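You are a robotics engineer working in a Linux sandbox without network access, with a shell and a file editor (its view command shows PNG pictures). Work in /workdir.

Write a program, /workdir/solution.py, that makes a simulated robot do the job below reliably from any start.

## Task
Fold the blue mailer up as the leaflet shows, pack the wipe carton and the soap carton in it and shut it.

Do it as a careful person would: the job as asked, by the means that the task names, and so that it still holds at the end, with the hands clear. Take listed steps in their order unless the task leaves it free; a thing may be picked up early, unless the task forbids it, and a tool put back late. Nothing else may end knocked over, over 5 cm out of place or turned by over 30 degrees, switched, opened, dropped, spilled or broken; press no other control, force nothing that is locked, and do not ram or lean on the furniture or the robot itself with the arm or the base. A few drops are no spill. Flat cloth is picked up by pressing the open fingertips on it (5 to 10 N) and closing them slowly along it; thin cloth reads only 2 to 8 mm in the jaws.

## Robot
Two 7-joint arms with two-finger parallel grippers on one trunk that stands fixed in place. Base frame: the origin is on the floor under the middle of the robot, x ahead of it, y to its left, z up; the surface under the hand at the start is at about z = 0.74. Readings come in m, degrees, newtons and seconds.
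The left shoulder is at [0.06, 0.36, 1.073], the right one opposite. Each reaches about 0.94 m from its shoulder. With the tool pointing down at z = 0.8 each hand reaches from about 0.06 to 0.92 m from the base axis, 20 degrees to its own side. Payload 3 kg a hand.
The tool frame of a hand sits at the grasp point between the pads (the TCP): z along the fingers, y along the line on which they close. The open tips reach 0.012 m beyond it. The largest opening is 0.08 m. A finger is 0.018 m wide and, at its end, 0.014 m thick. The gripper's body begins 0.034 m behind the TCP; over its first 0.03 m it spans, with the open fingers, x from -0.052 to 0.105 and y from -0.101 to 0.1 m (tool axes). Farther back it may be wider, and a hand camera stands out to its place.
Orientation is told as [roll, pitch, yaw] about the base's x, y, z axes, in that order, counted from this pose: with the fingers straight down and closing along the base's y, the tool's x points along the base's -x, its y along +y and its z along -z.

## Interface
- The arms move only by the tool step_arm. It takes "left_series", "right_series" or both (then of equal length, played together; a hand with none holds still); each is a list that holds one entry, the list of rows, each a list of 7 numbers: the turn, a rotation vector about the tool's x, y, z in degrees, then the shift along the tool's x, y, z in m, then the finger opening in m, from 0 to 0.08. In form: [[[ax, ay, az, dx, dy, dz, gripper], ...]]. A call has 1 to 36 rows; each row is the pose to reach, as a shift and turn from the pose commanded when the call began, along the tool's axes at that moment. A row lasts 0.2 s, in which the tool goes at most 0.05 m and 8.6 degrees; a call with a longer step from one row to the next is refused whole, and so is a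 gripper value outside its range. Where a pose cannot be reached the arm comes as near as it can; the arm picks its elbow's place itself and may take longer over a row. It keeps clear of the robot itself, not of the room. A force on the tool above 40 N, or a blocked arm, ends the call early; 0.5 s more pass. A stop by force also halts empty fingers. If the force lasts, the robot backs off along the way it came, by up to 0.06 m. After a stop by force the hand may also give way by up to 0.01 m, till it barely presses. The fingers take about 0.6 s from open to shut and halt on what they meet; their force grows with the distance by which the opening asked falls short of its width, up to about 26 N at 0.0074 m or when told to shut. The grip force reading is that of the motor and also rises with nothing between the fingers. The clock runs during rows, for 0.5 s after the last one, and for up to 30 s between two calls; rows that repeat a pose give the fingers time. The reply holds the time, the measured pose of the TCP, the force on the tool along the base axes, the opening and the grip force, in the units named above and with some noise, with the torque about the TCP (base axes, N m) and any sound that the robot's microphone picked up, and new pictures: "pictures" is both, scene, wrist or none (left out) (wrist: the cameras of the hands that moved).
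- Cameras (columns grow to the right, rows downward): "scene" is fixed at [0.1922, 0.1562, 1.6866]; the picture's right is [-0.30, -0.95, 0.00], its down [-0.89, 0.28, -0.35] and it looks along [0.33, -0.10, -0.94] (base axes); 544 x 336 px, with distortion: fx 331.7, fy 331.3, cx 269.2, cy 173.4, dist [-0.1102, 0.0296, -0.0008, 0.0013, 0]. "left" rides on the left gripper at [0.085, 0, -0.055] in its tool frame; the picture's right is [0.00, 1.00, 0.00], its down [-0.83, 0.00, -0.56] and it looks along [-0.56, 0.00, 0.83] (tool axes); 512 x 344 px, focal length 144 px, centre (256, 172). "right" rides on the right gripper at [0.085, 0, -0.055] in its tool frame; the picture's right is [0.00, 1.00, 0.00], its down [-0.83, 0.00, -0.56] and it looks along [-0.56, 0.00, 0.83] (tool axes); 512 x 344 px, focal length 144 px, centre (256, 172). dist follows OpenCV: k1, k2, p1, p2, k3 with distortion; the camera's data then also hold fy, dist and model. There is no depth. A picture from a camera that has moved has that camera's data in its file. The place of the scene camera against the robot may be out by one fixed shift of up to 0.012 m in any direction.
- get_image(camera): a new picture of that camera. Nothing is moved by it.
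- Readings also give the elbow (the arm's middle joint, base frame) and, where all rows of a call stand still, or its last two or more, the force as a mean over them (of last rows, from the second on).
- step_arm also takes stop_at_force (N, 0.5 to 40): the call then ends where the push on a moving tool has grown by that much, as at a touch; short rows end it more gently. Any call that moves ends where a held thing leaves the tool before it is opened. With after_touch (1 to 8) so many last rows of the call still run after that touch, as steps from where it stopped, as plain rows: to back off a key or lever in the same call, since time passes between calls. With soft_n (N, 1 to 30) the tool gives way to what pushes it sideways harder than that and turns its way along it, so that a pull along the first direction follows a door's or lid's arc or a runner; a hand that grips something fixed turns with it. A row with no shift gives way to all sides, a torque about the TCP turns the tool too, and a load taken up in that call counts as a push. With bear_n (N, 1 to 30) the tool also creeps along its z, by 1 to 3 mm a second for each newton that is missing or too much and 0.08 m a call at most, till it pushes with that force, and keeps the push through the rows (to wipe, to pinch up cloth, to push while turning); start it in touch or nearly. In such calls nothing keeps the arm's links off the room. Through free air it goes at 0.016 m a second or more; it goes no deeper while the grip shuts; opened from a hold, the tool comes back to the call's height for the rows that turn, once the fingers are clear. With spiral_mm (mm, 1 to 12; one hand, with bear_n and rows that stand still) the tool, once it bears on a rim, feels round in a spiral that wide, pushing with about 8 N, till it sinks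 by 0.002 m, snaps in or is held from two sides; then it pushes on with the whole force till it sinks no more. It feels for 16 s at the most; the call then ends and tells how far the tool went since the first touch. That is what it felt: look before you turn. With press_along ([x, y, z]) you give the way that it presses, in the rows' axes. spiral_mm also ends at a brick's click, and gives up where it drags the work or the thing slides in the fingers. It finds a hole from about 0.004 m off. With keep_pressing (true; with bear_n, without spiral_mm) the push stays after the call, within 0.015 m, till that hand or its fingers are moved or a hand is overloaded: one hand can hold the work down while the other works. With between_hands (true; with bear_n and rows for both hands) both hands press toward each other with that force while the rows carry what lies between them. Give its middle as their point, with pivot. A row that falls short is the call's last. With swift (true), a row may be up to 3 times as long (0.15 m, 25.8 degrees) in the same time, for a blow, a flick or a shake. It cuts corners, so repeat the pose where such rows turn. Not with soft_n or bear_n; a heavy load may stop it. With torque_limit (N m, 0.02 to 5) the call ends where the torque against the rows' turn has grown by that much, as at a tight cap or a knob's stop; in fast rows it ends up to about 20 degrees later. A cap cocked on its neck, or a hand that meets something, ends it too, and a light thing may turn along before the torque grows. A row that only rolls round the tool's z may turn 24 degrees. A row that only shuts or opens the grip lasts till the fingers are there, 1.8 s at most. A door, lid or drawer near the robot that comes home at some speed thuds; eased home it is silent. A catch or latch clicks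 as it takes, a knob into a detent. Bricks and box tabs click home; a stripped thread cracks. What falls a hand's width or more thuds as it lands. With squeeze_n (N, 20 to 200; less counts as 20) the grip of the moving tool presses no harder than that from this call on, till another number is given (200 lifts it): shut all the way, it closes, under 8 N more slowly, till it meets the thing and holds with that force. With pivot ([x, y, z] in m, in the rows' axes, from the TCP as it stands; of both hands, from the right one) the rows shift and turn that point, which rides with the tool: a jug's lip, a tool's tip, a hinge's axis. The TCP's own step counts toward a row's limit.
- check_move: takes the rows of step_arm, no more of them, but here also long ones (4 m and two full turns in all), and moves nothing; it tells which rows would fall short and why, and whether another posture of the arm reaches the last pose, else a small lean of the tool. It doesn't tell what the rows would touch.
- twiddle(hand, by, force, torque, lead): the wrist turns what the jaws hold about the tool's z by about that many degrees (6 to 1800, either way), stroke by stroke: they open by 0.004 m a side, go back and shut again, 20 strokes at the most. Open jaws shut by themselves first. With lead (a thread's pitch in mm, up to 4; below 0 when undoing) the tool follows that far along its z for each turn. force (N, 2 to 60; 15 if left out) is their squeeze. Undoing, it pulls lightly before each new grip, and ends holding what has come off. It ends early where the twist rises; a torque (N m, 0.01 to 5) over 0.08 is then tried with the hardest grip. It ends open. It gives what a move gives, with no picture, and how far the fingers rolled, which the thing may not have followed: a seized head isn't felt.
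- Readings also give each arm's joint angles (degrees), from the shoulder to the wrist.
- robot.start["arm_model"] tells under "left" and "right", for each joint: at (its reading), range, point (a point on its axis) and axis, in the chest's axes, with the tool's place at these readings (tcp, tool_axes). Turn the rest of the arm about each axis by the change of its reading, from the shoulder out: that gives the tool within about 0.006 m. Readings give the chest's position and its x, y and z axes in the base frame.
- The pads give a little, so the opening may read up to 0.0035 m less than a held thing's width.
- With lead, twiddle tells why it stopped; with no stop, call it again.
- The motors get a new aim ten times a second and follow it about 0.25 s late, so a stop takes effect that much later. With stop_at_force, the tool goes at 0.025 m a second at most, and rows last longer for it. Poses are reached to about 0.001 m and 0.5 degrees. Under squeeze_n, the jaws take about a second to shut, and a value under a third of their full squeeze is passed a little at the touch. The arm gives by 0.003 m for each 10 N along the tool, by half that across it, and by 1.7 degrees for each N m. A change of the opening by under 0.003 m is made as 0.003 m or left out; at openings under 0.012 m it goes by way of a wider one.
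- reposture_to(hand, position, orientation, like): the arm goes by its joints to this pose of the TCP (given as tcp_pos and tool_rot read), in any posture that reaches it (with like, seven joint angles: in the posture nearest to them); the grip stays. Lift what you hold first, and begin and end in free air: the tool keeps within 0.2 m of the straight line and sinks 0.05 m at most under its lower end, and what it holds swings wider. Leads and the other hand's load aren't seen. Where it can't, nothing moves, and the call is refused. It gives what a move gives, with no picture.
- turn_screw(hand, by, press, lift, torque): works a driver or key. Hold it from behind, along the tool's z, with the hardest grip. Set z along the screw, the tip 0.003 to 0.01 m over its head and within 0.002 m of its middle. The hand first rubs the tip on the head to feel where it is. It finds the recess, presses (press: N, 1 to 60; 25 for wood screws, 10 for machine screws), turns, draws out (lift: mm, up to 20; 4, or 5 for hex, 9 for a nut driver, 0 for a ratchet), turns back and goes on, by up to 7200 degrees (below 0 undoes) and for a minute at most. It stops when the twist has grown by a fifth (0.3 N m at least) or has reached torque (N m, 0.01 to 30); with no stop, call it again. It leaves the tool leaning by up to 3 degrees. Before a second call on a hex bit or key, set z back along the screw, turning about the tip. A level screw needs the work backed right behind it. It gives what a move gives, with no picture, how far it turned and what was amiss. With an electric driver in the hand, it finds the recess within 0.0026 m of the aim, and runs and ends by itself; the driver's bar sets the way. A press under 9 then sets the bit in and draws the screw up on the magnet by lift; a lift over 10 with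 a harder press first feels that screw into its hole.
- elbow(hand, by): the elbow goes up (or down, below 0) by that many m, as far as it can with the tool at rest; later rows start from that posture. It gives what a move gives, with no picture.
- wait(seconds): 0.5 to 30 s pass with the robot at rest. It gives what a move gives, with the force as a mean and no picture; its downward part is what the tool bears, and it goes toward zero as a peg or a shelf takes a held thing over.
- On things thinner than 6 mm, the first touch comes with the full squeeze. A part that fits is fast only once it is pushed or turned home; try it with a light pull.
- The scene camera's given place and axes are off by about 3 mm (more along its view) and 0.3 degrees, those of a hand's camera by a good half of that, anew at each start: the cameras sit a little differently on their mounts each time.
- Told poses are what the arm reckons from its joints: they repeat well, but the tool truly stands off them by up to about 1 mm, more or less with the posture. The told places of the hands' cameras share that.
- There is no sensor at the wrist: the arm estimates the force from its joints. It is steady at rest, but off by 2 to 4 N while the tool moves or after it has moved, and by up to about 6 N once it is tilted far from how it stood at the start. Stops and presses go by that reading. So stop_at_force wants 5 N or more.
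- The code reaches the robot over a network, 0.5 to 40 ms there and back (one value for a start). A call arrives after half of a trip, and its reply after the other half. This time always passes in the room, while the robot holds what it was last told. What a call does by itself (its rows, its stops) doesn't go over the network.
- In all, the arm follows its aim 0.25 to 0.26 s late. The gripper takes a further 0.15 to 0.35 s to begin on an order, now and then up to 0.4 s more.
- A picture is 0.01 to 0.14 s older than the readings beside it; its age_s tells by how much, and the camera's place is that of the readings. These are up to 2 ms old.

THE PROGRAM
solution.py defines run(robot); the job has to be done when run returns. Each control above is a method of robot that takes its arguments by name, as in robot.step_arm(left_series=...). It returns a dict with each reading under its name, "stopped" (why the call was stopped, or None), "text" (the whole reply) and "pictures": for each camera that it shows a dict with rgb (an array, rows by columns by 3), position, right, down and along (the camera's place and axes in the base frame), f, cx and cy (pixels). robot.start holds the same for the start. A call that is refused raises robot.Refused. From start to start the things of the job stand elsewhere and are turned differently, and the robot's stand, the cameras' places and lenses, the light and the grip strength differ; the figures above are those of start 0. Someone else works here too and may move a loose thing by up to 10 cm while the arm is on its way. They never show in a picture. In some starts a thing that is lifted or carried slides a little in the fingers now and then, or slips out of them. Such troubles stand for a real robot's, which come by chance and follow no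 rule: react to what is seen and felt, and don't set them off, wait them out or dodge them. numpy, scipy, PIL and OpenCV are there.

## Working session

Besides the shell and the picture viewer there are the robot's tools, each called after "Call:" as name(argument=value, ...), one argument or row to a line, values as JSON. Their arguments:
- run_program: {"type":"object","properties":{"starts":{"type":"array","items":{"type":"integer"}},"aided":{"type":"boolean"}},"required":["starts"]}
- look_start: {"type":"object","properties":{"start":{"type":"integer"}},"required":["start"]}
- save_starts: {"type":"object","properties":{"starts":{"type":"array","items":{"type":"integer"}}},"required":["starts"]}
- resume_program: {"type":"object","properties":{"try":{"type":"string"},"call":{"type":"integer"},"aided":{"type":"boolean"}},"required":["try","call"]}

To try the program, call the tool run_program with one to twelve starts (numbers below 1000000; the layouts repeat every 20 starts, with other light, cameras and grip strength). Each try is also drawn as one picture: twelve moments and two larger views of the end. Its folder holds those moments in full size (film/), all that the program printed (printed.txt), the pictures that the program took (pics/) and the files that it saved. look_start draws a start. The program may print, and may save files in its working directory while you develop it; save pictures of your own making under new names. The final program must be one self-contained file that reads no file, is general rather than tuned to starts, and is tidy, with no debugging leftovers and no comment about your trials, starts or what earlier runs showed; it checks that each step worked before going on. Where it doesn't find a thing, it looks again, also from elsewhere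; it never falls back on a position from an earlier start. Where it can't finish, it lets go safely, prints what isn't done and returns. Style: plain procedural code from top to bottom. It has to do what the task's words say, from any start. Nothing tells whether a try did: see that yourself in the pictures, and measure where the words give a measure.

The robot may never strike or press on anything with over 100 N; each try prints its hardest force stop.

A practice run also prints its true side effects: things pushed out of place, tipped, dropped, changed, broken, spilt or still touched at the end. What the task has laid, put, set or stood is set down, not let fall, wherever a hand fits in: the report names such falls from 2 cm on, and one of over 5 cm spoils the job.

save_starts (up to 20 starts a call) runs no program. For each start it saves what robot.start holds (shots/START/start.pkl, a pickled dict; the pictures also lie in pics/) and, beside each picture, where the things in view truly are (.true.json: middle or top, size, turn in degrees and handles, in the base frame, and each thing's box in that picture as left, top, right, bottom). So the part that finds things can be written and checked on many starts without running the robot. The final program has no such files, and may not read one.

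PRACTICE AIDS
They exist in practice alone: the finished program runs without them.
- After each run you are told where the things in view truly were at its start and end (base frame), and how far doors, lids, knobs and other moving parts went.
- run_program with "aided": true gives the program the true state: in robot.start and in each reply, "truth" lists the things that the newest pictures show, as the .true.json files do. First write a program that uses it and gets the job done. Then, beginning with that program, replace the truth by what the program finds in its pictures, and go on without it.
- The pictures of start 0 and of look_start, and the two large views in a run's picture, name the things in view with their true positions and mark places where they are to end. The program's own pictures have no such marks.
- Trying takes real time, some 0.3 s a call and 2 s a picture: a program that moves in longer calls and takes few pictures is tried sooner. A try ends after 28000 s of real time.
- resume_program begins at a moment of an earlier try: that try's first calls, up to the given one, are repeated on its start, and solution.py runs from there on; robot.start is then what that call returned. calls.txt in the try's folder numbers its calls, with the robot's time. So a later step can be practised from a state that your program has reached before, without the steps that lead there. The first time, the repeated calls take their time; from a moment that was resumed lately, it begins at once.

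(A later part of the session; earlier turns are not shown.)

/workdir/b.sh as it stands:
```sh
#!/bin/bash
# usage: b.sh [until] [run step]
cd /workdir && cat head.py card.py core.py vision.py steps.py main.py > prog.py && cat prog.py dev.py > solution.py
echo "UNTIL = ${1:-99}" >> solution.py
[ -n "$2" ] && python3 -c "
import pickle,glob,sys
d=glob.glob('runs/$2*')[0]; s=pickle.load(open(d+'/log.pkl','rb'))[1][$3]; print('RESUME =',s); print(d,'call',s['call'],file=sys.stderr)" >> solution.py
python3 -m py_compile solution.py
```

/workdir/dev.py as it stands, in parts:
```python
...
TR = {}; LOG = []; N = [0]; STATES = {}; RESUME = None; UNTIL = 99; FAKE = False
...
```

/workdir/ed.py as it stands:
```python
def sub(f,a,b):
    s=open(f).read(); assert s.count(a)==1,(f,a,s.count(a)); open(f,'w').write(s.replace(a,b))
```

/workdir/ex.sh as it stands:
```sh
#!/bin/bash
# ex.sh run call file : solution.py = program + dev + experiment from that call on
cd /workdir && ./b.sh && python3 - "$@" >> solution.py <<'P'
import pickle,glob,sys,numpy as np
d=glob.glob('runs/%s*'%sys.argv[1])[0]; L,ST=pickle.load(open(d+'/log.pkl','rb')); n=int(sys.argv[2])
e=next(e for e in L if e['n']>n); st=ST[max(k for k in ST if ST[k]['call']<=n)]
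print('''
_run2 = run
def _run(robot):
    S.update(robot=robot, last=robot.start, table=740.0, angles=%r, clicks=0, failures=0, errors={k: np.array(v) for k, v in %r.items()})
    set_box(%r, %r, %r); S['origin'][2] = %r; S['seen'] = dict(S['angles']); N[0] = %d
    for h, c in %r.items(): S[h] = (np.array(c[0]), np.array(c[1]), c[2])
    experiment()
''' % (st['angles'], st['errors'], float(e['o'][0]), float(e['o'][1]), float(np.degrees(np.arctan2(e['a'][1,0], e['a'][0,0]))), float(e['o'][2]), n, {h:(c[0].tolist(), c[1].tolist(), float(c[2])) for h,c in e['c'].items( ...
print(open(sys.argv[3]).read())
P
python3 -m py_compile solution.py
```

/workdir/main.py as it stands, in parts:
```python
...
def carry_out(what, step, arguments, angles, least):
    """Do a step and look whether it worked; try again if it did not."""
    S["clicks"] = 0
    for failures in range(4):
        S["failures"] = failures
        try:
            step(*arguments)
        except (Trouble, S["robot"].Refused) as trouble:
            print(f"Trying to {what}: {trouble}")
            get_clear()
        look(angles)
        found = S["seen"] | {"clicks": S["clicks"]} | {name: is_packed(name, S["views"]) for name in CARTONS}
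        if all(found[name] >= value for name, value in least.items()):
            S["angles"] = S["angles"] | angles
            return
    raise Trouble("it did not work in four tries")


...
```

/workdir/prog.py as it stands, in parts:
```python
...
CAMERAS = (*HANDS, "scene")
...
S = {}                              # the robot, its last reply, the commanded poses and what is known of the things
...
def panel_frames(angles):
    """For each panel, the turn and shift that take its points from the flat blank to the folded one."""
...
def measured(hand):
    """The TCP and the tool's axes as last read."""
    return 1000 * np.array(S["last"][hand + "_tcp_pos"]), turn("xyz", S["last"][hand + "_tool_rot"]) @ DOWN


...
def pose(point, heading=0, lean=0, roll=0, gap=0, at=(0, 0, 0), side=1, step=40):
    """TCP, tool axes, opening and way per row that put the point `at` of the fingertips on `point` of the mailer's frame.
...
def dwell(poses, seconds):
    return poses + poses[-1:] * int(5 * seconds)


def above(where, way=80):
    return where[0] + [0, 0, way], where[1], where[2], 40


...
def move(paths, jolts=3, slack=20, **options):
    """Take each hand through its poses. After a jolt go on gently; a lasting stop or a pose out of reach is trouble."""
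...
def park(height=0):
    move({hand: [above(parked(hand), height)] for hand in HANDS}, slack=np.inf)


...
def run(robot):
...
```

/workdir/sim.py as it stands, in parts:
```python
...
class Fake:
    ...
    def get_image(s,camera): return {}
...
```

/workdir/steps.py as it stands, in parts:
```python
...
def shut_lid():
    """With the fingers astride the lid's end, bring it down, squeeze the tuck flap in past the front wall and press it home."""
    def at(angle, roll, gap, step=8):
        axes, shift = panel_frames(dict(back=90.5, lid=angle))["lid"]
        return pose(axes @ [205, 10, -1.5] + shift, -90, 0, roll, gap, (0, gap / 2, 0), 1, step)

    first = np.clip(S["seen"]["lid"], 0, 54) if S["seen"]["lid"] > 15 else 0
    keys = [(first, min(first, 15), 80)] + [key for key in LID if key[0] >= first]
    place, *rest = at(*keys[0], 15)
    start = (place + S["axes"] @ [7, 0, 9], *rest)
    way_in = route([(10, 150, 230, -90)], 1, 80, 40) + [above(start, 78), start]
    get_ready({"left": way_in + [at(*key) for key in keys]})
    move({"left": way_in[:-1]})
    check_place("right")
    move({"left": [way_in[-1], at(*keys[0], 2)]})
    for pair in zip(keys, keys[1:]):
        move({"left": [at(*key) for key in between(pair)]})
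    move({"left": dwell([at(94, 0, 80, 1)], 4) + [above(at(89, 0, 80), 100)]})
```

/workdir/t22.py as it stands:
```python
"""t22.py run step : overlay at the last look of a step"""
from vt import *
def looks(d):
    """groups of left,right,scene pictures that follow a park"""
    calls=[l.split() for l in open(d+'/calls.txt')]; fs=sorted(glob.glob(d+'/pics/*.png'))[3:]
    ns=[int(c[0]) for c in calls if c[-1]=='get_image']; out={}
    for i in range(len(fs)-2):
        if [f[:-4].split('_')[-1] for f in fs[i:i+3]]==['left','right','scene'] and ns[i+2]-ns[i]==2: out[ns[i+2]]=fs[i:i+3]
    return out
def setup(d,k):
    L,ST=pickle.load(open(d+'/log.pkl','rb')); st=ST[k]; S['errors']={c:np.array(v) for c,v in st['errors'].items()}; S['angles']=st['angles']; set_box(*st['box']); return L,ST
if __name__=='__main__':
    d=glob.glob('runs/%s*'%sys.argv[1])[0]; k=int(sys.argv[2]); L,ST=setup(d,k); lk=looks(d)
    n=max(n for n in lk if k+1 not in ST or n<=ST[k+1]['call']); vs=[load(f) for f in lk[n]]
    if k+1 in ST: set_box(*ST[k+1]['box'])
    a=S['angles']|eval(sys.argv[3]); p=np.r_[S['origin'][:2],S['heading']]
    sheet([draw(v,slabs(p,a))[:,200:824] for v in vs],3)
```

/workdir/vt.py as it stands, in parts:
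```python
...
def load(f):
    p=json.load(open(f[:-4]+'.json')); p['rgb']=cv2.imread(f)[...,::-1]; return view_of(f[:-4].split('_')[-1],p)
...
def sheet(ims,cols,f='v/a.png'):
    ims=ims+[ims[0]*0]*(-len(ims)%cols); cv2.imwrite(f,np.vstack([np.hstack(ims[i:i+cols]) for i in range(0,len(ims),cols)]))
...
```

```bash
cd /workdir && python3 lg.py 065_start276 406 440 l tf llw rlw box wipe soap| cut -c1-190; echo; for s in 276 270 271 265; do python3 - $s <<'E'
import pickle,sys,subprocess
L,ST=pickle.load(open('runs/065_start%s/log.pkl'%sys.argv[1],'rb'))
ns=[e['n'] for e in L if ST[2]['call']<e['n']<=ST[3]['call'] and any(w.startswith('raise_flap') for w in e['w'])]
last=[n for n in ns if n+1 not in ns]
for n in last: print(subprocess.run('python3 lg.py 065_start%s %d %d bw l llw rlw box'%(sys.argv[1],n-4,n),shell=True,capture_output=True,text=True).stdout)
E
done
```

```text
407 shut_lid:1028 L32,10,229 e0.4,0.1,-0.5 F-2,0,-1 w79.9 l=-0.8 tf=91.1 llw=92.3 rlw=90.9 box -1,-0,1 -0 t0 wipe 2,33,12 -179 t0 soap 10,-34,12 -179 t0 
410 shut_lid:1030 L25,10,144 e0.2,0.3,1.6 F-1,3,6 w79.9 l=-0.8 tf=91.1 llw=92.3 rlw=90.9 box -1,-0,1 -0 t0 wipe 2,33,12 -179 t0 soap 10,-34,12 -179 t0 
411 shut_lid:1032 L25,10,144 e0.2,0.3,1.6 F-1,3,5 w79.9 l=-0.8 tf=91.1 llw=92.3 rlw=90.9 box -1,-0,1 -0 t0 wipe 2,33,12 -179 t0 soap 10,-34,12 -179 t0 
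412 shut_lid:1032 L6,10,134 e1.1,-0.4,2.4 F-2,2,6 w79.9 l=-0.8 tf=91.1 llw=92.3 rlw=90.9 box -3,-0,1 -0 t0 wipe 1,33,12 -179 t0 soap 8,-35,12 -179 t0 
413 shut_lid:1032 L-12,9,123 e0.2,-0.7,4.0 F0,2,9 w79.9 l=-0.8 tf=91.1 llw=92.3 rlw=90.9 box -5,-0,1 -0 t0 wipe -2,33,12 -179 t0 soap 6,-35,12 -179 t0 
414 shut_lid:1032 L-41,10,104 e-0.3,-0.2,1.2 F-1,1,3 w79.9 l=-0.8 tf=90.8 llw=92.3 rlw=90.8 box -7,-0,1 1 t0 wipe -3,33,12 -179 t0 soap 5,-35,12 -179 t0 
415 shut_lid:1032 L-25,10,105 e0.0,-0.0,0.6 F-1,3,3 w46.8 l=-0.8 tf=129.9 llw=92.2 rlw=90.8 box -13,-1,1 -0 t0 wipe -9,33,12 -179 t0 soap -1,-35,12 -179 t0 
416 shut_lid:1032 L-31,10,88 e0.3,-0.0,0.9 F-1,2,1 w48.9 l=-0.8 tf=128.4 llw=92.2 rlw=90.8 box -13,-1,1 -0 t0 wipe -9,33,12 -179 t0 soap 0,-35,12 -179 t0 
417 shut_lid:1032 L-46,10,78 e-0.2,-0.2,1.1 F-1,1,3 w66.2 l=-0.8 tf=101.2 llw=92.2 rlw=90.8 box -16,-1,1 -0 t0 wipe -12,34,12 -179 t0 soap -3,-36,12 -179 t0 
418 shut_lid:1032 L-54,10,75 e-0.5,-0.0,0.7 F-0,0,2 w79.9 l=-0.8 tf=98.5 llw=92.2 rlw=90.8 box -20,-0,1 1 t0 wipe -16,34,12 -179 t0 soap -6,-35,12 -179 t0 
419 shut_lid:1032 L-55,10,68 e-0.7,-0.3,1.4 F-3,2,4 w79.9 l=-0.8 tf=94.7 llw=92.2 rlw=90.8 box -20,-0,1 1 t0 wipe -16,34,12 -179 t0 soap -6,-35,12 -179 t0 
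420 shut_lid:1033 L-55,10,167 e-0.1,-0.1,0.0 F1,2,0 w79.9 l=-0.8 tf=100.2 llw=92.2 rlw=90.8 box -20,-0,1 1 t0 wipe -16,35,12 -179 t0 soap -6,-35,12 -179 t0 
421 park:200 L-21,251,160 e-0.5,0.7,-0.3 F-1,1,-0 w79.9 R-20,-250,160 e0.0,-0.0,0.2 F1,-0,1 w79.9 l=-0.8 tf=100.2 llw=92.2 rlw=90.8 box -20,-0,1 1 t0 wipe -16,35,12 -179 t0 soap -6,-35,12 -1
425 get_ready:279 L-20,250,310 e-0.3,0.3,-0.5 F-2,-2,1 w79.9 l=75.5 tf=100.2 llw=92.2 rlw=90.8 box -1,-0,1 0 t0 wipe 4,35,12 -180 t0 soap 13,-36,12 -180 t0 
426 get_ready:280 l=75.5 tf=100.2 llw=92.2 rlw=90.8 box -1,-0,1 0 t0 wipe 4,35,12 -180 t0 soap 13,-36,12 -180 t0 
427 get_ready:282 L-20,249,160 e-0.3,-0.8,-0.1 F-2,1,1 w79.9 l=75.5 tf=100.2 llw=92.2 rlw=90.8 box -1,-0,1 0 t0 wipe 4,35,12 -180 t0 soap 13,-36,12 -180 t0 
428 shut_lid:1028 L-31,11,188 e-0.3,0.9,-0.1 F-1,2,1 w79.9 l=75.5 tf=100.2 llw=92.2 rlw=90.8 box -1,-0,1 0 t0 wipe 4,35,12 -180 t0 soap 13,-36,12 -180 t0 
431 shut_lid:1030 L-38,11,100 e0.2,0.7,-0.3 F-2,2,1 w79.9 l=75.5 tf=100.2 llw=92.2 rlw=90.8 box -1,-0,1 0 t0 wipe 4,35,12 -180 t0 soap 13,-36,12 -180 t0 
432 shut_lid:1032 L-40,10,103 e0.6,0.2,0.2 F-1,1,1 w79.9 l=75.5 tf=100.2 llw=92.2 rlw=90.8 box -1,-0,1 0 t0 wipe 4,35,12 -180 t0 soap 13,-36,12 -180 t0 
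433 shut_lid:1032 L-24,10,104 e0.3,-0.0,-0.4 F0,3,0 w47.0 l=75.5 tf=100.2 llw=92.2 rlw=90.8 box -1,-0,1 0 t0 wipe 4,35,12 -180 t0 soap 13,-36,12 -180 t0 
434 shut_lid:1032 L-31,9,88 e0.0,-0.6,0.5 F-2,2,3 w50.1 l=84.0 tf=95.0 llw=92.2 rlw=90.8 box -1,-0,1 0 t0 wipe 4,35,12 -180 t0 soap 13,-36,12 -180 t0 
435 shut_lid:1032 L-46,10,77 e-0.3,-0.4,0.2 F-1,3,3 w65.9 l=78.5 tf=98.8 llw=92.2 rlw=90.8 box -1,-0,1 0 t0 wipe 4,35,12 -180 t0 soap 13,-36,12 -180 t0 
436 shut_lid:1032 L-53,10,76 e0.4,-0.3,0.8 F-0,3,2 w79.9 l=81.7 tf=96.8 llw=92.2 rlw=90.8 box -1,-0,1 0 t0 wipe 4,35,12 -180 t0 soap 13,-36,12 -180 t0 
437 shut_lid:1032 L-55,10,67 e-0.1,-0.2,0.6 F-1,2,3 w79.9 l=87.8 tf=92.1 llw=92.2 rlw=90.8 box -1,-0,1 0 t0 wipe 4,35,12 -180 t0 soap 13,-36,12 -180 t0 
438 shut_lid:1033 L-54,10,167 e0.1,-0.0,0.3 F-1,2,2 w79.9 l=90.9 tf=90.3 llw=92.2 rlw=90.7 box -1,-0,1 0 t0 wipe 4,35,12 -180 t0 soap 13,-36,12 -180 t0 
439 park:200 L-20,250,160 e0.3,0.2,-0.4 F-2,1,0 w79.9 R-19,-250,160 e0.7,0.3,-0.5 F2,-1,1 w79.9 l=90.9 tf=90.3 llw=92.2 rlw=90.7 box -1,-0,1 0 t0 wipe 4,35,12 -180 t0 soap 13,-36,12 -180 t0 

72 aise_flap:625 L245,124,2 e2.3,0.8,1.5 F4,3,0 w0.0 bw=0.2 l=-0.0 llw=0.2 rlw=0.0 box 2,0,1 -0 t0 
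73 aise_flap:626 L244,126,6 e1.3,1.6,0.9 F4,2,-1 w0.0 bw=0.4 l=0.2 llw=8.6 rlw=0.0 box 1,0,1 -0 t0 
74 aise_flap:627 L245,124,6 e1.6,0.4,1.4 F2,-2,1 w0.0 bw=0.6 l=0.2 llw=0.7 rlw=0.0 box 1,0,1 -0 t0 
75 aise_flap:630 L150,111,148 e-0.1,-0.3,0.4 F-0,2,-1 w0.0 bw=3.7 l=0.0 llw=1.1 rlw=0.0 box 1,0,1 -0 t0 
76 aise_flap:630 L64,112,160 e-0.4,-0.2,0.6 F1,2,1 w0.0 bw=3.7 l=0.0 llw=1.1 rlw=0.0 box 1,0,1 -0 t0 

98 aise_flap:625 L245,125,2 e2.3,1.1,1.3 F5,3,1 w0.0 bw=4.0 l=-0.2 llw=1.1 rlw=-0.1 box 2,1,1 0 t0 
99 aise_flap:626 L244,125,5 e0.9,1.4,0.6 F4,1,2 w0.0 bw=5.3 l=-0.1 llw=4.7 rlw=-0.1 box 1,0,1 -1 t0 
100 aise_flap:627 L245,125,6 e1.7,0.7,1.3 F5,3,2 w0.0 bw=5.5 l=0.4 llw=3.5 rlw=-0.1 box 1,0,1 -1 t0 
101 aise_flap:630 L150,112,149 e0.3,0.2,1.4 F2,6,0 w0.0 bw=56.9 l=12.8 llw=4.3 rlw=-0.1 box 1,0,1 0 t0 
102 aise_flap:630 L65,112,160 e0.5,0.0,0.6 F-0,2,-1 w0.0 bw=89.4 l=9.0 llw=5.6 rlw=-0.1 box 1,0,1 0 t0 

63 aise_flap:625 R245,-125,2 e1.8,-1.3,1.4 F4,-3,-1 w0.0 bw=0.1 l=0.0 llw=-0.0 rlw=0.0 box 1,-1,1 -0 t0 
64 aise_flap:626 R244,-125,5 e0.9,-1.0,0.7 F3,-5,-2 w0.0 bw=0.4 l=0.3 llw=-0.0 rlw=8.0 box 1,-1,1 -0 t0 
65 aise_flap:627 R244,-124,5 e1.1,0.1,0.6 F5,-3,-1 w0.0 bw=0.3 l=0.3 llw=-0.0 rlw=1.9 box 1,-1,1 -0 t0 
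66 aise_flap:630 R149,-112,148 e-0.5,-0.7,0.7 F0,-1,-1 w0.0 bw=1.3 l=-0.7 llw=-0.0 rlw=1.0 box 1,-1,1 -0 t0 
67 aise_flap:630 R64,-112,160 e-0.0,0.2,0.2 F-1,-1,-1 w0.0 bw=1.3 l=-0.7 llw=-0.0 rlw=1.0 box 1,-1,1 -0 t0 

89 aise_flap:625 R245,-125,1 e2.2,-1.5,1.0 F7,-3,0 w0.0 bw=1.7 l=-1.3 llw=-0.0 rlw=0.7 box 1,-2,1 0 t0 
90 aise_flap:626 R244,-126,5 e0.9,-1.9,0.6 F6,-3,-0 w0.0 bw=3.3 l=-1.3 llw=-0.0 rlw=4.3 box 1,-1,1 0 t0 
91 aise_flap:627 R244,-125,6 e1.1,-0.7,1.4 F6,-1,-1 w0.0 bw=3.7 l=-1.0 llw=-0.0 rlw=2.6 box 1,-1,1 -1 t0 
92 aise_flap:630 R150,-111,150 e0.1,-0.1,1.8 F2,-0,1 w0.0 bw=56.9 l=13.0 llw=-0.0 rlw=4.1 box 1,-2,1 -1 t0 
93 aise_flap:630 R64,-112,160 e-0.2,0.3,0.6 F1,1,-1 w0.0 bw=89.8 l=8.7 llw=-0.0 rlw=5.1 box 1,-2,1 -1 t0 

66 aise_flap:625 R245,-125,1 e2.2,-1.2,1.1 F8,-3,2 w0.0 bw=0.1 l=0.0 llw=0.0 rlw=0.1 box 1,-1,1 -0 t0 
67 aise_flap:626 R245,-126,6 e1.5,-1.7,0.9 F6,-4,-1 w0.0 bw=0.5 l=0.2 llw=0.0 rlw=8.8 box 1,-1,1 -0 t0 
68 aise_flap:627 R245,-124,7 e1.8,-0.4,1.9 F6,-0,1 w0.0 bw=0.4 l=0.3 llw=0.0 rlw=0.4 box 1,-1,1 -0 t0 
69 aise_flap:630 R149,-111,149 e-0.3,0.5,0.8 F1,0,2 w0.0 bw=-0.0 l=0.3 llw=0.0 rlw=1.1 box 1,-1,1 -0 t0 
70 aise_flap:630 R64,-112,161 e-0.3,-0.2,0.7 F0,-1,2 w0.0 bw=-0.0 l=0.3 llw=0.0 rlw=1.1 box 1,-1,1 -0 t0 

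92 aise_flap:625 R245,-125,2 e2.3,-1.2,1.4 F7,-2,0 w0.0 bw=0.2 l=0.3 llw=0.0 rlw=1.0 box 1,-1,0 -0 t0 
93 aise_flap:626 R245,-125,6 e1.8,-1.5,1.5 F8,-3,-1 w0.0 bw=1.2 l=0.9 llw=0.0 rlw=6.2 box 1,-1,0 -0 t0 
94 aise_flap:627 R245,-124,6 e1.7,0.1,1.8 F7,-1,0 w0.0 bw=1.7 l=1.1 llw=0.0 rlw=3.5 box 1,-2,0 -0 t0 
95 aise_flap:630 R149,-111,149 e-0.3,-0.1,1.5 F4,0,4 w0.0 bw=57.1 l=12.9 llw=0.0 rlw=3.7 box 1,-2,0 -0 t0 
96 aise_flap:630 R64,-112,161 e-0.7,0.2,0.8 F0,0,1 w0.0 bw=90.1 l=8.5 llw=0.0 rlw=5.1 box 1,-2,0 -0 t0 

64 aise_flap:626 L245,126,5 e1.7,1.8,0.7 F3,3,0 w0.0 bw=0.9 l=0.8 llw=5.7 rlw=0.0 box 1,1,1 0 t0 
65 aise_flap:627 L245,124,6 e1.7,0.4,1.5 F4,1,-0 w0.0 bw=1.5 l=0.9 llw=3.3 rlw=0.0 box 1,1,1 0 t0 
66 aise_flap:630 L230,117,82 e80.3,0.9,-63.3 F3,3,-0 w0.0 bw=18.6 l=8.8 llw=2.8 rlw=0.0 box -3,-0,4 0 t3 
67 aise_flap:630 L86,112,162 e-0.3,-0.3,0.8 F0,3,0 w0.0 R-25,1,3 e0.3,2.6,8.0 F-5,-0,21 w74.9 bw=2.3 l=8.8 llw=1.0 rlw=0.0 box -3,-0,1 0 t0 
68 aise_flap:630 L64,112,161 e-0.3,-0.4,0.7 F-0,1,-1 w0.0 R-25,1,3 e0.3,2.6,8.0 F-5,-1,22 w74.9 bw=2.3 l=8.8 llw=1.0 rlw=0.0 box -2,-0,1 0 t0 

90 aise_flap:625 L245,125,1 e2.1,1.5,0.7 F7,3,1 w0.0 bw=2.8 l=-1.4 llw=0.9 rlw=0.0 box 2,1,1 -0 t0 
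91 aise_flap:626 L244,127,5 e1.0,2.7,0.4 F4,6,2 w0.0 bw=4.3 l=-1.2 llw=4.7 rlw=0.0 box 1,1,1 -0 t0 
92 aise_flap:627 L245,125,6 e1.3,0.9,1.3 F3,-1,1 w0.0 bw=4.9 l=-1.1 llw=3.0 rlw=0.0 box 1,1,1 -0 t0 
93 aise_flap:630 L150,111,149 e-0.1,0.0,1.0 F1,3,0 w0.0 bw=57.4 l=12.6 llw=4.2 rlw=0.0 box 1,1,1 1 t0 
94 aise_flap:630 L64,111,160 e-0.2,-0.9,0.5 F1,1,1 w0.0 bw=89.9 l=9.1 llw=5.5 rlw=0.0 box 1,1,1 1 t0 
```

```bash
cd /workdir && python3 - <<'E'
import pickle,glob,numpy as np,collections
from scipy.spatial.transform import Rotation as Rot
rows=[]
for d in sorted(glob.glob('runs/05[6-9]*')+glob.glob('runs/06[0-5]*')):
    try: L,ST=pickle.load(open(d+'/log.pkl','rb'))
    except Exception: continue
    E=[e for e in L if any(w.startswith('shut_lid') for w in e['w']) and not any(w.startswith('get_ready') for w in e['w'])]
    for i,e in enumerate(E):
        if i+1==len(E) or E[i+1]['n']-e['n']>3:
            p=E[i-1]; A=p['a'].T; c=lambda e,n:A@(1000*np.array(e['tr'][n]['centre'])-e['o']); tip=A@(1000*np.array(p['r']['left_tcp_pos'])-p['o'])
            nxt=[x for x in L if x['n']>e['n']+4]; 
            print(d[5:8]+d[14:],'z%.1f u%.0f box%.0f tf %.0f %.0f %.0f %.1f %.1f wipe %.0f->%.0f yaw%.0f l%.1f'%(tip[2]-12,tip[0]-c(p,'blue mailer')[0],c(p,'blue mailer')[0],E[0]['tr']['tf'],E[i-3]['tr']['tf'],E[i-2]['tr']['tf'],p['tr']['tf'],e['tr']['tf'],(c(E[0],'wipe carton')-c(E[0],'blue mailer'))[0],(c(e,'wipe carton')-c(e,'blue mailer'))[0],(e['tr']['wipe carton']['yaw']-e['tr']['blue mailer']['yaw'])%180-90,(nxt or [e])[0]['tr']['l']),e['r'].get('heard') or '',p['r'].get('heard') or '')
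cnt=collections.Counter()
for d in sorted(glob.glob('runs/05[6-9]*')+glob.glob('runs/06[0-5]*')):
    try: t=open(d+'/notes.txt').read()
    except Exception: continue
    if '2 raise back' in t and '3 crease' in t: cnt['back',t[t.index('2 raise back'):t.index('3 crease')].count('bw')]+=1; cnt['front',t[:t.index('1 crease')].count('fw')]+=1
print(cnt)
E
```

```text
056200 z68.1 u-35 box-19 tf 91 102 99 95.4 90.2 wipe 4->4 yaw1 l90.9  
056201 z68.0 u-36 box-18 tf 90 102 99 95.4 90.0 wipe 4->5 yaw0 l90.9  
056209 z68.0 u-33 box-22 tf 91 102 99 94.5 90.1 wipe 4->3 yaw0 l90.9  
056212 z68.0 u-34 box-21 tf 90 102 99 94.4 90.1 wipe 4->3 yaw1 l90.9  
057204 z68.1 u-35 box-20 tf 91 101 98 94.3 90.2 wipe 2->3 yaw1 l90.8  
057208 z68.0 u-36 box-19 tf 91 101 98 93.8 90.4 wipe 3->4 yaw1 l90.8  
057210 z68.3 u-38 box-17 tf 91 101 98 94.1 90.0 wipe 2->4 yaw0 l90.9  
057213 z68.2 u-34 box-21 tf 91 102 99 94.8 90.2 wipe 4->4 yaw0 l90.2  
057215 z68.2 u-39 box-16 tf 91 101 98 94.7 90.4 wipe 3->3 yaw1 l90.8  
057216 z68.6 u-34 box-20 tf 91 102 99 95.0 90.2 wipe 3->4 yaw0 l90.9  
059226 z67.9 u-37 box-18 tf 91 101 99 94.3 90.8 wipe 3->4 yaw1 l90.9  
059227 z67.7 u-37 box-18 tf 91 101 99 93.9 90.2 wipe 4->4 yaw0 l90.9  
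059238 z67.8 u-36 box-19 tf 91 91 91 90.8 90.8 wipe 3->1 yaw0 l89.5  
060220 z68.3 u-34 box-20 tf 91 102 100 95.8 90.7 wipe 4->5 yaw1 l90.8  
060222 z68.2 u-35 box-19 tf 91 102 99 95.0 90.2 wipe 5->3 yaw1 l90.8  
060223 z68.2 u-35 box-19 tf 91 101 99 95.1 90.5 wipe 3->3 yaw0 l90.9  
060225 z68.3 u-34 box-21 tf 91 102 99 94.9 90.6 wipe 3->0 yaw0 l90.9  
060230 z68.1 u-34 box-20 tf 91 102 99 94.8 90.8 wipe 3->5 yaw0 l90.8  
060231 z67.2 u-33 box-21 tf 92 102 99 94.4 90.9 wipe 4->4 yaw1 l90.8  
063232 z68.4 u-35 box-19 tf 91 102 99 95.2 90.3 wipe 3->1 yaw1 l90.6  
063233 z68.0 u-36 box-18 tf 91 91 91 90.9 90.9 wipe 4->4 yaw0 l90.6  
063234 z68.2 u-34 box-21 tf 89 102 99 95.1 90.1 wipe 3->4 yaw1 l90.8  
063236 z68.2 u-38 box-16 tf 91 91 91 90.6 90.6 wipe 4->5 yaw0 l90.4  
063237 z67.9 u-37 box-17 tf 91 101 99 95.2 90.6 wipe 5->4 yaw0 l90.9  
063239 z68.0 u-33 box-21 tf 91 103 100 95.4 90.4 wipe 4->3 yaw0 l90.9  
064239 z68.6 u-32 box-22 tf 91 103 99 95.6 90.3 wipe 4->4 yaw0 l90.9  
064244 z68.3 u-34 box-21 tf 91 102 99 96.2 90.1 wipe 4->3 yaw1 l90.7  
064248 z67.9 u-34 box-20 tf 91 101 98 93.2 90.4 wipe 3->4 yaw0 l89.7  
064249 z68.5 u-36 box-19 tf 90 102 99 95.3 90.0 wipe 3->4 yaw0 l90.9  
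064255 z67.4 u-39 box-16 tf 91 101 98 93.8 90.4 wipe 3->3 yaw1 l90.8  
065241 z67.8 u-37 box-18 tf 91 101 98 93.9 90.8 wipe 5->4 yaw0 l90.6  
065260 z68.5 u-36 box-19 tf 90 102 100 95.9 90.0 wipe 3->3 yaw2 l90.0  
065263 z68.5 u-37 box-18 tf 91 101 98 94.9 90.3 wipe 4->3 yaw1 l90.8  
065265 z68.0 u-34 box-20 tf 91 102 99 94.9 90.2 wipe 3->2 yaw0 l90.9  
065266 z67.8 u-35 box-20 tf 91 101 99 94.2 90.4 wipe 3->4 yaw0 l90.8  
065267 z68.1 u-37 box-17 tf 91 101 99 94.6 90.4 wipe 3->2 yaw1 l90.9  
065270 z68.1 u-32 box-22 tf 88 104 99 95.3 90.4 wipe 4->3 yaw0 l90.9  
065271 z68.1 u-35 box-19 tf 91 102 99 95.2 90.6 wipe 4->4 yaw0 l90.8  
065274 z67.9 u-38 box-17 tf 91 102 99 94.7 90.3 wipe 4->4 yaw0 l90.8  
065276 z68.1 u-36 box-20 tf 91 101 98 94.7 100.2 wipe 3->4 yaw0 l75.5  
065276 z67.3 u-54 box-1 tf 91 99 97 92.1 90.3 wipe 3->4 yaw0 l90.9  
Counter({('front', 1): 34, ('back', 1): 28, ('back', 2): 7, ('front', 2): 1})
```

```bash
cd /workdir && python3 - <<'E'
from t22 import *
d='runs/065_start276'; lk=looks(d); ims=[]
for n in (424,442):
    for f in lk[n]:
        i=cv2.imread(f)
        i=i[::-1,::-1][70:170,190:320] if 'scene' not in f else i[110:310,130:390]
        ims.append(cv2.resize(np.uint8(np.clip(i*1.8,0,255)),(520,400),interpolation=cv2.INTER_CUBIC))
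sheet(ims,3)
E
```

```text
(no output)
```

View /workdir/v/a.png

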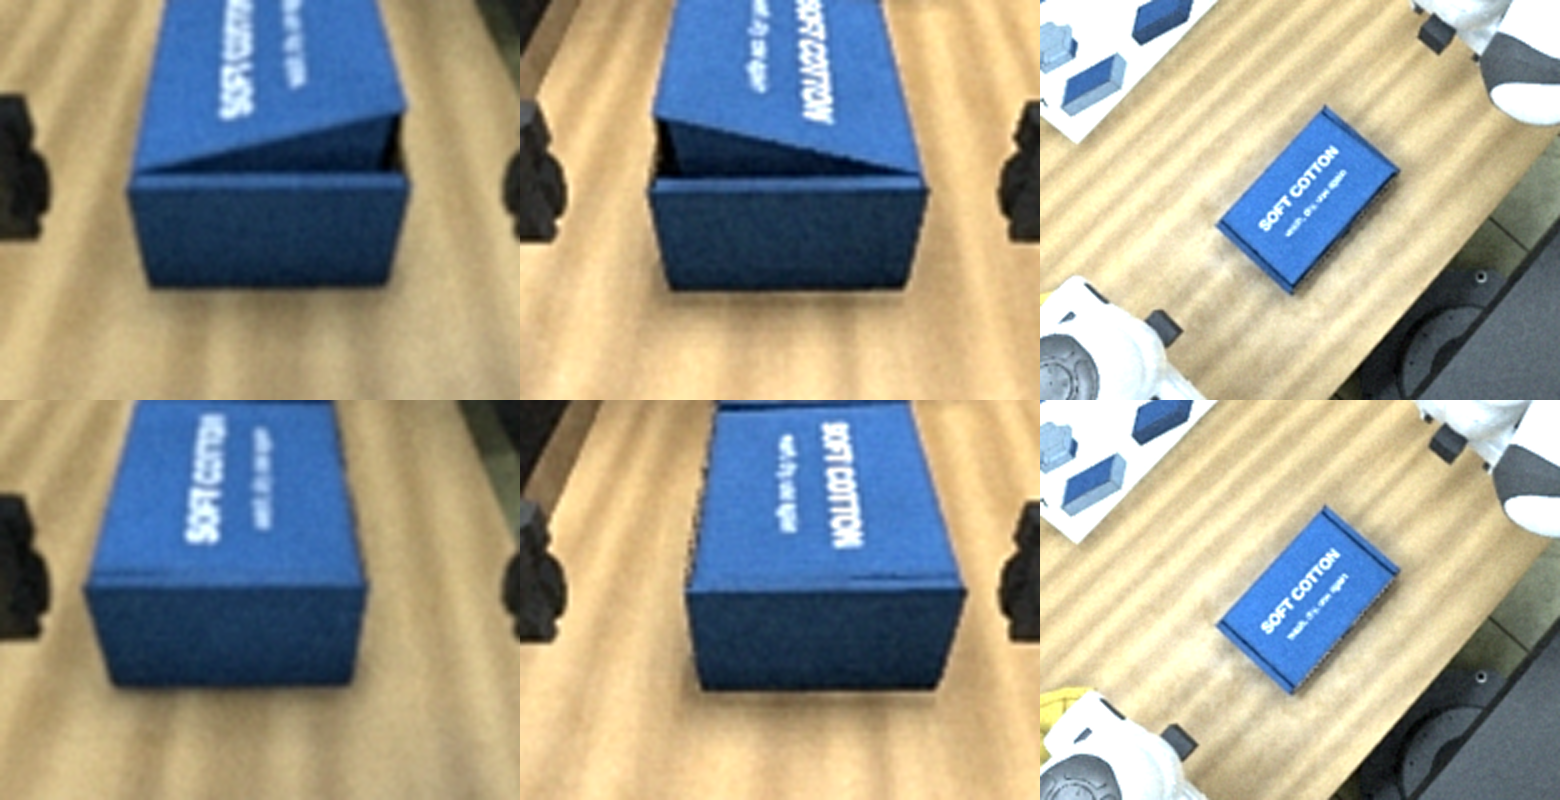

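```bash
cd /workdir && cat > x1.py <<'E'
def experiment():
    def at(angle, roll, gap, step=8):
        axes, shift = panel_frames(dict(back=90.5, lid=angle))["lid"]
        return pose(axes @ [205, 10, -1.5] + shift, -90, 0, roll, gap, (0, gap / 2, 0), 1, step)
    def show(t):
        for c in CAMERAS: S['robot'].get_image(camera=c)
        print(t, 'z%.1f' % (measured('left')[0][2]-752), S['last']['left_ft_force'], *['%s=%s' % (k, TR.get(k)) for k in ('l','tf','bw','fw','llw','rlw')])
    show('start')
    for a in (91, 92.5, 94):
        move({'left': [at(a, 0, 80, 1)]}); show(a)
    move({'left': dwell([at(94, 0, 80, 1)], 2)}); show('dwelt')
    for a in (91, 88, 80):
        move({'left': [at(a, 0, 80, 3)]}); show(a)
    move({'left': [above(at(89, 0, 80), 100)]}); show('up')
    park(); show('park')
E
./ex.sh 065_start276 419 x1.py
```

```text
(no output)
```

Call:
resume_program(
  try="065_start276",
  call=419,
  aided=true,
)

```text
start 276: the program ran to its end; ended at 879 s after 41 calls; force stops 0; side effects: none; picture: runs/069_start276/film.png
truly, at the start (base frame, m): blue mailer middle [0.418, -0.028, 0.741], turned -97.0 degrees; wipe carton middle [0.588, 0.191, 0.749], turned 104.0 degrees; blue mailer inside top [0.422, -0.028, 0.743], turned -97.0 degrees; soap carton middle [0.556, -0.284, 0.749], turned -175.0 degrees; yellow t-shirt middle [0.521, 0.4, 0.772], its own corners (two of the hem, then the upper outer ends) [[0.442, 0.395, 0.741], [0.514, 0.404, 0.741], [0.57, 0.301, 0.741], [0.466, 0.476, 0.741]], the middle of its top edge [0.605, 0.377, 0.745], 20% lying open; blue mailer right lid wing middle [0.593, -0.166, 0.741], turned to 0.0 degrees (shut 90.0, open 0.0); blue mailer right back ear middle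 [0.495, -0.167, 0.741], turned to 0.0 degrees (shut 90.0, open 0.0); blue mailer left inner wall middle [0.443, 0.175, 0.741], turned to 0.0 degrees (shut 90.0, open 0.0); blue mailer left back ear middle [0.527, 0.088, 0.741], turned to 0.0 degrees (shut 90.0, open 0.0); blue mailer left lid wing middle [0.621, 0.063, 0.741], turned to 0.0 degrees (shut 90.0, open 0.0); blue mailer left wall top middle [0.439, 0.141, 0.741], turned to 0.0 degrees (shut 90.0, open 0.0); blue mailer right inner wall middle [0.392, -0.23, 0.741], turned to 0.0 degrees (shut 90.0, open 0.0); blue mailer right wall top middle [0.397, -0.196, 0.741], turned to 0.0 degrees (shut 90.0, open 0.0); blue mailer left outer wall middle [0.434, 0.106, 0.741], turned to 0.0 degrees (shut 90.0, open 0.0); blue mailer lid middle [0.606, -0.051, 0.741], turned to 0.0 degrees (shut 90.0, open 0.0); blue mailer right outer wall middle [0.401, -0.162, 0.741], turned to 0.0 degrees (shut 90.0, open 0.0)
truly, at the end (base frame, m): blue mailer middle [0.438, 0.012, 0.741], turned -90.0 degrees; blue mailer left inner wall middle [0.437, 0.216, 0.742], turned to -0.2 degrees (shut 90.0, open 0.0); blue mailer left wall top middle [0.437, 0.182, 0.742], turned to -0.5 degrees (shut 90.0, open 0.0); blue mailer right wall top middle [0.439, -0.088, 0.805], turned to 88.0 degrees (shut 90.0, open 0.0); blue mailer left lid wing middle [0.433, 0.104, 0.801], turned to 89.6 degrees (shut 90.0, open 0.0); blue mailer right lid wing middle [0.434, -0.081, 0.801], turned to 88.6 degrees (shut 90.0, open 0.0); blue mailer left back ear middle [0.473, 0.116, 0.771], turned to 81.7 degrees (shut 90.0, open 0.0); blue mailer left front ear middle [0.402, 0.115, 0.772], turned to 82.5 degrees (shut 90.0, open 0.0);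 blue mailer left outer wall middle [0.437, 0.147, 0.742], turned to 0.6 degrees (shut 90.0, open 0.0); blue mailer right outer wall middle [0.439, -0.092, 0.773], turned to 89.6 degrees (shut 90.0, open 0.0); yellow t-shirt middle [0.521, 0.4, 0.772], its own corners (two of the hem, then the upper outer ends) [[0.442, 0.395, 0.741], [0.514, 0.404, 0.741], [0.57, 0.301, 0.741], [0.466, 0.476, 0.741]], the middle of its top edge [0.605, 0.377, 0.745], 20% lying open; blue mailer lid middle [0.442, 0.012, 0.823], turned to 71.5 degrees (shut 90.0, open 0.0); blue mailer tuck flap middle [0.38, 0.011, 0.814], turned to 102.5 degrees (shut 90.0, open 0.0); blue mailer front wall middle [0.374, 0.011, 0.773], turned to 90.1 degrees (shut 90.0, open 0.0); folded yellow t-shirt middle [0.548, 0.661, 0.771], turned -89.0 degrees; mailer leaflet middle [0.831, -0.043, 0.873], turned -89.0 degrees
truly, parts that move: blue mailer right lid wing turns from 90 (shut) to 0 (open) degrees: 0 at the start, -0.1 to 150.8 on the way, 88.6 at the end; blue mailer right back ear turns from 90 (shut) to 0 (open) degrees: 0 at the start, -1.2 to 144 on the way, 89.6 at the end; blue mailer left inner wall turns from 90 (shut) to 0 (open) degrees: 0 at the start, -0.3 to 1 on the way, -0.2 at the end; blue mailer left back ear turns from 90 (shut) to 0 (open) degrees: 0 at the start, -3 to 143.8 on the way, 81.7 at the end; blue mailer left lid wing turns from 90 (shut) to 0 (open) degrees: 0 at the start, -0.4 to 153.9 on the way, 89.6 at the end; blue mailer left wall top turns from 90 (shut) to 0 (open) degrees: 0 at the start, -0.6 to 1.2 on the way, -0.5 at the end; blue mailer right inner wall turns from 90 (shut) to 0 (open) degrees: 0 at the start, 0 to 111.3 on the way, 91.3 at the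 end; blue mailer right wall top turns from 90 (shut) to 0 (open) degrees: 0 at the start, -0.4 to 97.1 on the way, 88 at the end
start z71.3 [-4.0, 4.9, 12.6] l=82.9 tf=97.7 bw=91.0 fw=90.2 llw=89.6 rlw=88.9
91 z70.8 [-5.4, 5.3, 19.2] l=83.3 tf=97.3 bw=90.7 fw=90.2 llw=89.6 rlw=88.9
92.5 z70.7 [-4.9, 7.4, 22.5] l=83.8 tf=96.8 bw=90.3 fw=90.2 llw=89.6 rlw=88.9
94 z70.2 [-5.5, 9.0, 27.6] l=84.4 tf=96.1 bw=89.7 fw=90.2 llw=89.6 rlw=88.9
dwelt z70.2 [-5.2, 7.4, 27.6] l=84.5 tf=95.9 bw=89.6 fw=90.2 llw=89.6 rlw=88.9
91 z70.9 [-1.5, 4.6, 17.3] l=84.2 tf=96.1 bw=89.8 fw=90.2 llw=89.6 rlw=88.9
88 z71.2 [-2.2, 4.2, 10.0] l=83.4 tf=96.8 bw=90.5 fw=90.2 llw=89.6 rlw=88.9
80 z78.7 [-1.2, 3.1, -1.6] l=76.7 tf=100.2 bw=91.0 fw=90.1 llw=89.6 rlw=88.7
up z167.1 [-0.1, 2.0, -1.3] l=71.5 tf=102.5 bw=91.0 fw=90.1 llw=89.6 rlw=88.6
park z160.4 [-1.6, 0.3, 0.0] l=71.5 tf=102.5 bw=91.0 fw=90.1 llw=89.6 rlw=88.6
lid 71.5 71.5
```

```bash
cd /workdir && python3 - <<'E'
from ed import sub
sub('steps.py','dwell([at(94, 0, 80, 1)], 4)','dwell([at(96, 0, 80, 1)], 4)')
sub('main.py','for failures in range(4):','for failures in range(5):')
sub('main.py','in four tries','in five tries')
E
./b.sh
```

```text
(no output)
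```

Call:
run_program(
  starts=[262,272,280,281,284,285,288,289,293,295,297,298],
  aided=true,
)

```text
start 262: the program ran to its end; ended at 973 s after 455 calls; force stops 1, the hardest at 40 N; side effects: none; picture: runs/070_start262/film.png
truly, at the start (base frame, m): blue mailer middle [0.413, 0.049, 0.741], turned -89.0 degrees; wipe carton middle [0.625, 0.256, 0.749], turned 4.0 degrees; blue mailer inside top [0.417, 0.049, 0.743], turned -89.0 degrees; soap carton middle [0.554, -0.228, 0.749], turned -51.0 degrees; blue mailer right back ear middle [0.509, -0.079, 0.741], turned to 0.0 degrees (shut 90.0, open 0.0); blue mailer right lid wing middle [0.605, -0.065, 0.741], turned to 0.0 degrees (shut 90.0, open 0.0); blue mailer right inner wall middle [0.415, -0.155, 0.741], turned to 0.0 degrees (shut 90.0, open 0.0); blue mailer right wall top middle [0.415, -0.121, 0.741], turned to 0.0 degrees (shut 90.0, open 0.0); blue mailer left lid wing middle [0.603, 0.166, 0.741], turned to 0.0 degrees (shut 90.0, open 0.0); blue mailer left back ear middle [0.506, 0.178, 0.741], turned to 0.0 degrees (shut 90.0, open 0.0); blue mailer right outer wall middle [0.414, -0.086, 0.741], turned to 0.0 degrees (shut 90.0, open 0.0); yellow t-shirt middle [0.521, 0.449, 0.772], its own corners (two of the hem, then the upper outer ends) [[0.442, 0.445, 0.741], [0.514, 0.453, 0.741], [0.57, 0.351, 0.741], [0.466, 0.526, 0.741]], the middle of its top edge [0.605, 0.427, 0.745], 20% lying open; blue mailer left inner wall middle [0.411, 0.253, 0.741], turned to 0.0 degrees (shut 90.0, open 0.0); blue mailer left wall top middle [0.412, 0.219, 0.741], turned to 0.0 degrees (shut 90.0, open 0.0); blue mailer left outer wall middle [0.412, 0.184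, 0.741], turned to 0.0 degrees (shut 90.0, open 0.0); blue mailer lid middle [0.603, 0.051, 0.741], turned to 0.0 degrees (shut 90.0, open 0.0)
truly, at the end (base frame, m): blue mailer left wall top middle [0.427, 0.111, 0.805], turned to 89.7 degrees (shut 90.0, open 0.0); blue mailer right wall top middle [0.428, -0.089, 0.805], turned to 87.7 degrees (shut 90.0, open 0.0); blue mailer left lid wing middle [0.423, 0.103, 0.795], turned to 90.2 degrees (shut 90.0, open 0.0); blue mailer right lid wing middle [0.424, -0.081, 0.795], turned to 89.7 degrees (shut 90.0, open 0.0); blue mailer left outer wall middle [0.427, 0.115, 0.773], turned to 89.6 degrees (shut 90.0, open 0.0); blue mailer right outer wall middle [0.428, -0.092, 0.773], turned to 89.6 degrees (shut 90.0, open 0.0); blue mailer left inner wall middle [0.427, 0.108, 0.774], turned to 89.6 degrees (shut 90.0, open 0.0); yellow t-shirt middle [0.521, 0.449, 0.772], its own corners (two of the hem, then the upper outer ends) [[0.442, 0.445, 0.741], [0.514, 0.453, 0.741], [0.57, 0.351, 0.741], [0.466, 0.526, 0.741]], the middle of its top edge [0.605, 0.427, 0.745], 20% lying open; blue mailer lid middle [0.43, 0.011, 0.818], turned to 76.9 degrees (shut 90.0, open 0.0); blue mailer tuck flap middle [0.367, 0.011, 0.803], turned to 99.5 degrees (shut 90.0, open 0.0); blue mailer front wall middle [0.363, 0.011, 0.773], turned to 89.3 degrees (shut 90.0, open 0.0)
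truly, parts that move: blue mailer right back ear turns from 90 (shut) to 0 (open) degrees: 0 at the start, -1.2 to 142.8 on the way, 89.6 at the end; blue mailer right lid wing turns from 90 (shut) to 0 (open) degrees: 0 at the start, 0 to 154.5 on the way, 89.7 at the end; blue mailer right inner wall turns from 90 (shut) to 0 (open) degrees: 0 at the start, 0 to 108.5 on the way, 91.6 at the end; blue mailer right wall top turns from 90 (shut) to 0 (open) degrees: 0 at the start, -0.3 to 93.3 on the way, 87.7 at the end; blue mailer left lid wing turns from 90 (shut) to 0 (open) degrees: 0 at the start, 0 to 155.1 on the way, 90.2 at the end; blue mailer left back ear turns from 90 (shut) to 0 (open) degrees: 0 at the start, -2.9 to 143.9 on the way, 89.6 at the end; blue mailer right outer wall turns from 90 (shut) to 0 (open) degrees: 0 at the start, 0 to 90 on the way, 89.6 at the end; blue mailer left inner wall turns from 90 (shut) to 0 (open) degrees: 0 at the start, 0 to 99.8 on the way, 89.6 at the end
 !198 stopped in row 4 (left hand): F at 40 N 
slid -1.0 slid 2.0 Stopped: it did not work in five tries. Not done: shut the lid.
lid 76.9 76.9

start 272: the program ran to its end; ended at 958 s after 444 calls; force stops 0; side effects: none; picture: runs/070_start272/film.png
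truly, at the start (base frame, m): blue mailer middle [0.441, 0.17, 0.741], turned -128.0 degrees; wipe carton middle [0.703, 0.28, 0.749], turned 122.0 degrees; blue mailer inside top [0.444, 0.167, 0.743], turned -128.0 degrees; soap carton middle [0.67, -0.184, 0.749], turned 168.0 degrees; blue mailer left front ear middle [0.446, 0.329, 0.741], turned to -0.0 degrees (shut 90.0, open 0.0); blue mailer left outer wall middle [0.524, 0.276, 0.741], turned to 0.0 degrees (shut 90.0, open 0.0); blue mailer left wall top middle [0.545, 0.303, 0.741], turned to 0.0 degrees (shut 90.0, open 0.0); blue mailer left inner wall middle [0.567, 0.33, 0.741], turned to 0.0 degrees (shut 90.0, open 0.0); blue mailer front wall middle [0.366, 0.228, 0.741], turned to 0.0 degrees (shut 90.0, open 0.0); blue mailer left back ear middle [0.594, 0.213, 0.741], turned to 0.0 degrees (shut 90.0, open 0.0); blue mailer back wall middle [0.516, 0.111, 0.741], turned to -0.0 degrees (shut 90.0, open 0.0); yellow t-shirt middle [0.571, 0.499, 0.772], its own corners (two of the hem, then the upper outer ends) [[0.492, 0.495, 0.741], [0.564, 0.503, 0.741], [0.62, 0.401, 0.741], [0.516, 0.576, 0.741]], the middle of its top edge [0.655, 0.477, 0.745], 20% lying open; blue mailer tuck flap middle [0.661, -0.003, 0.741], turned to -0.0 degrees (shut 90.0, open 0.0); blue mailer right lid wing middle [0.519, -0.039, 0.741], turned to 0.0 degrees (shut 90.0, open 0.0); blue mailer right front ear middle [0.287, 0.127, 0.741], turned to -0.0 degrees (shut 90.0, open 0.0); blue mailer left lid wing middle [0.662, 0.143, 0.741], turned to 0.0 degrees (shut 90.0, open 0.0)
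truly, at the end (base frame, m): blue mailer right wall top middle [0.43, -0.098, 0.805], turned to 90.3 degrees (shut 90.0, open 0.0); blue mailer left wall top middle [0.425, 0.102, 0.805], turned to 89.3 degrees (shut 90.0, open 0.0); blue mailer right lid wing middle [0.426, -0.09, 0.795], turned to 90.7 degrees (shut 90.0, open 0.0); blue mailer left lid wing middle [0.421, 0.094, 0.795], turned to 89.7 degrees (shut 90.0, open 0.0); blue mailer right outer wall middle [0.43, -0.102, 0.773], turned to 89.6 degrees (shut 90.0, open 0.0); blue mailer left outer wall middle [0.425, 0.105, 0.773], turned to 89.6 degrees (shut 90.0, open 0.0); blue mailer right inner wall middle [0.43, -0.095, 0.773], turned to 89.1 degrees (shut 90.0, open 0.0); blue mailer left inner wall middle [0.425, 0.098, 0.774], turned to 90.0 degrees (shut 90.0, open 0.0); blue mailer lid middle [0.43, 0.002, 0.818], turned to 77.1 degrees (shut 90.0, open 0.0); blue mailer tuck flap middle [0.368, 0.0, 0.803], turned to 99.3 degrees (shut 90.0, open 0.0); blue mailer front wall middle [0.363, 0.0, 0.773], turned to 89.3 degrees (shut 90.0, open 0.0); blue mailer back wall middle [0.491, 0.003, 0.773], turned to 90.7 degrees (shut 90.0, open 0.0); yellow t-shirt middle [0.571, 0.499, 0.772], its own corners (two of the hem, then the upper outer ends) [[0.492, 0.495, 0.741], [0.564, 0.503, 0.741], [0.62, 0.401, 0.741], [0.516, 0.576, 0.741]], the middle of its top edge [0.655, 0.477, 0.745], 20% lying open
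truly, parts that move: blue mailer left front ear turns from 90 (shut) to 0 (open) degrees: -0 at the start, -11.4 to 143.1 on the way, 89.6 at the end; blue mailer left outer wall turns from 90 (shut) to 0 (open) degrees: 0 at the start, 0 to 89.9 on the way, 89.6 at the end; blue mailer left wall top turns from 90 (shut) to 0 (open) degrees: 0 at the start, -0.4 to 98.3 on the way, 89.3 at the end; blue mailer left inner wall turns from 90 (shut) to 0 (open) degrees: 0 at the start, 0 to 108.9 on the way, 90 at the end; blue mailer front wall turns from 90 (shut) to 0 (open) degrees: 0 at the start, 0 to 141.7 on the way, 89.3 at the end; blue mailer left back ear turns from 90 (shut) to 0 (open) degrees: 0 at the start, -1.2 to 143.5 on the way, 89.6 at the end; blue mailer back wall turns from 90 (shut) to 0 (open) degrees: -0 at the start, -0 to 136.6 on the way, 90.7 at the end; blue mailer tuck flap turns from 90 (shut) to 0 (open) degrees: -0 at the start, -0.3 to 155.1 on the way, 99.3 at the end
slid 0.0 slid 3.0 Stopped: it did not work in five tries. Not done: shut the lid.
lid 77.1 77.1

start 280: the program ran to its end; ended at 985 s after 451 calls; force stops 0; side effects: none; picture: runs/070_start280/film.png
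truly, at the start (base frame, m): blue mailer middle [0.433, 0.153, 0.741], turned -115.0 degrees; wipe carton middle [0.698, 0.298, 0.749], turned -179.0 degrees; blue mailer inside top [0.437, 0.152, 0.743], turned -115.0 degrees; soap carton middle [0.604, -0.175, 0.749], turned -128.0 degrees; blue mailer right wall top middle [0.362, -0.001, 0.741], turned to 0.0 degrees (shut 90.0, open 0.0); blue mailer right inner wall middle [0.348, -0.032, 0.741], turned to 0.0 degrees (shut 90.0, open 0.0); blue mailer right back ear middle [0.465, -0.003, 0.741], turned to 0.0 degrees (shut 90.0, open 0.0); blue mailer right outer wall middle [0.377, 0.031, 0.741], turned to 0.0 degrees (shut 90.0, open 0.0); blue mailer left wall top middle [0.504, 0.308, 0.741], turned to 0.0 degrees (shut 90.0, open 0.0); blue mailer left inner wall middle [0.518, 0.339, 0.741], turned to 0.0 degrees (shut 90.0, open 0.0); blue mailer left outer wall middle [0.489, 0.276, 0.741], turned to 0.0 degrees (shut 90.0, open 0.0); blue mailer left front ear middle [0.401, 0.31, 0.741], turned to -0.0 degrees (shut 90.0, open 0.0); blue mailer left back ear middle [0.572, 0.231, 0.741], turned to 0.0 degrees (shut 90.0, open 0.0); blue mailer right lid wing middle [0.558, -0.031, 0.741], turned to 0.0 degrees (shut 90.0, open 0.0); yellow t-shirt middle [0.571, 0.499, 0.772], its own corners (two of the hem, then the upper outer ends) [[0.492, 0.495, 0.741], [0.564, 0.503, 0.741], [0.62, 0.401, 0.741], [0.516, 0.576, 0.741]], the middle of its top edge [0.655, 0.477, 0.745], 20% lying open; blue mailer right front ear middle [0.294, 0.076, 0.741], turned to -0.0 degrees (shut 90.0, open 0.0)
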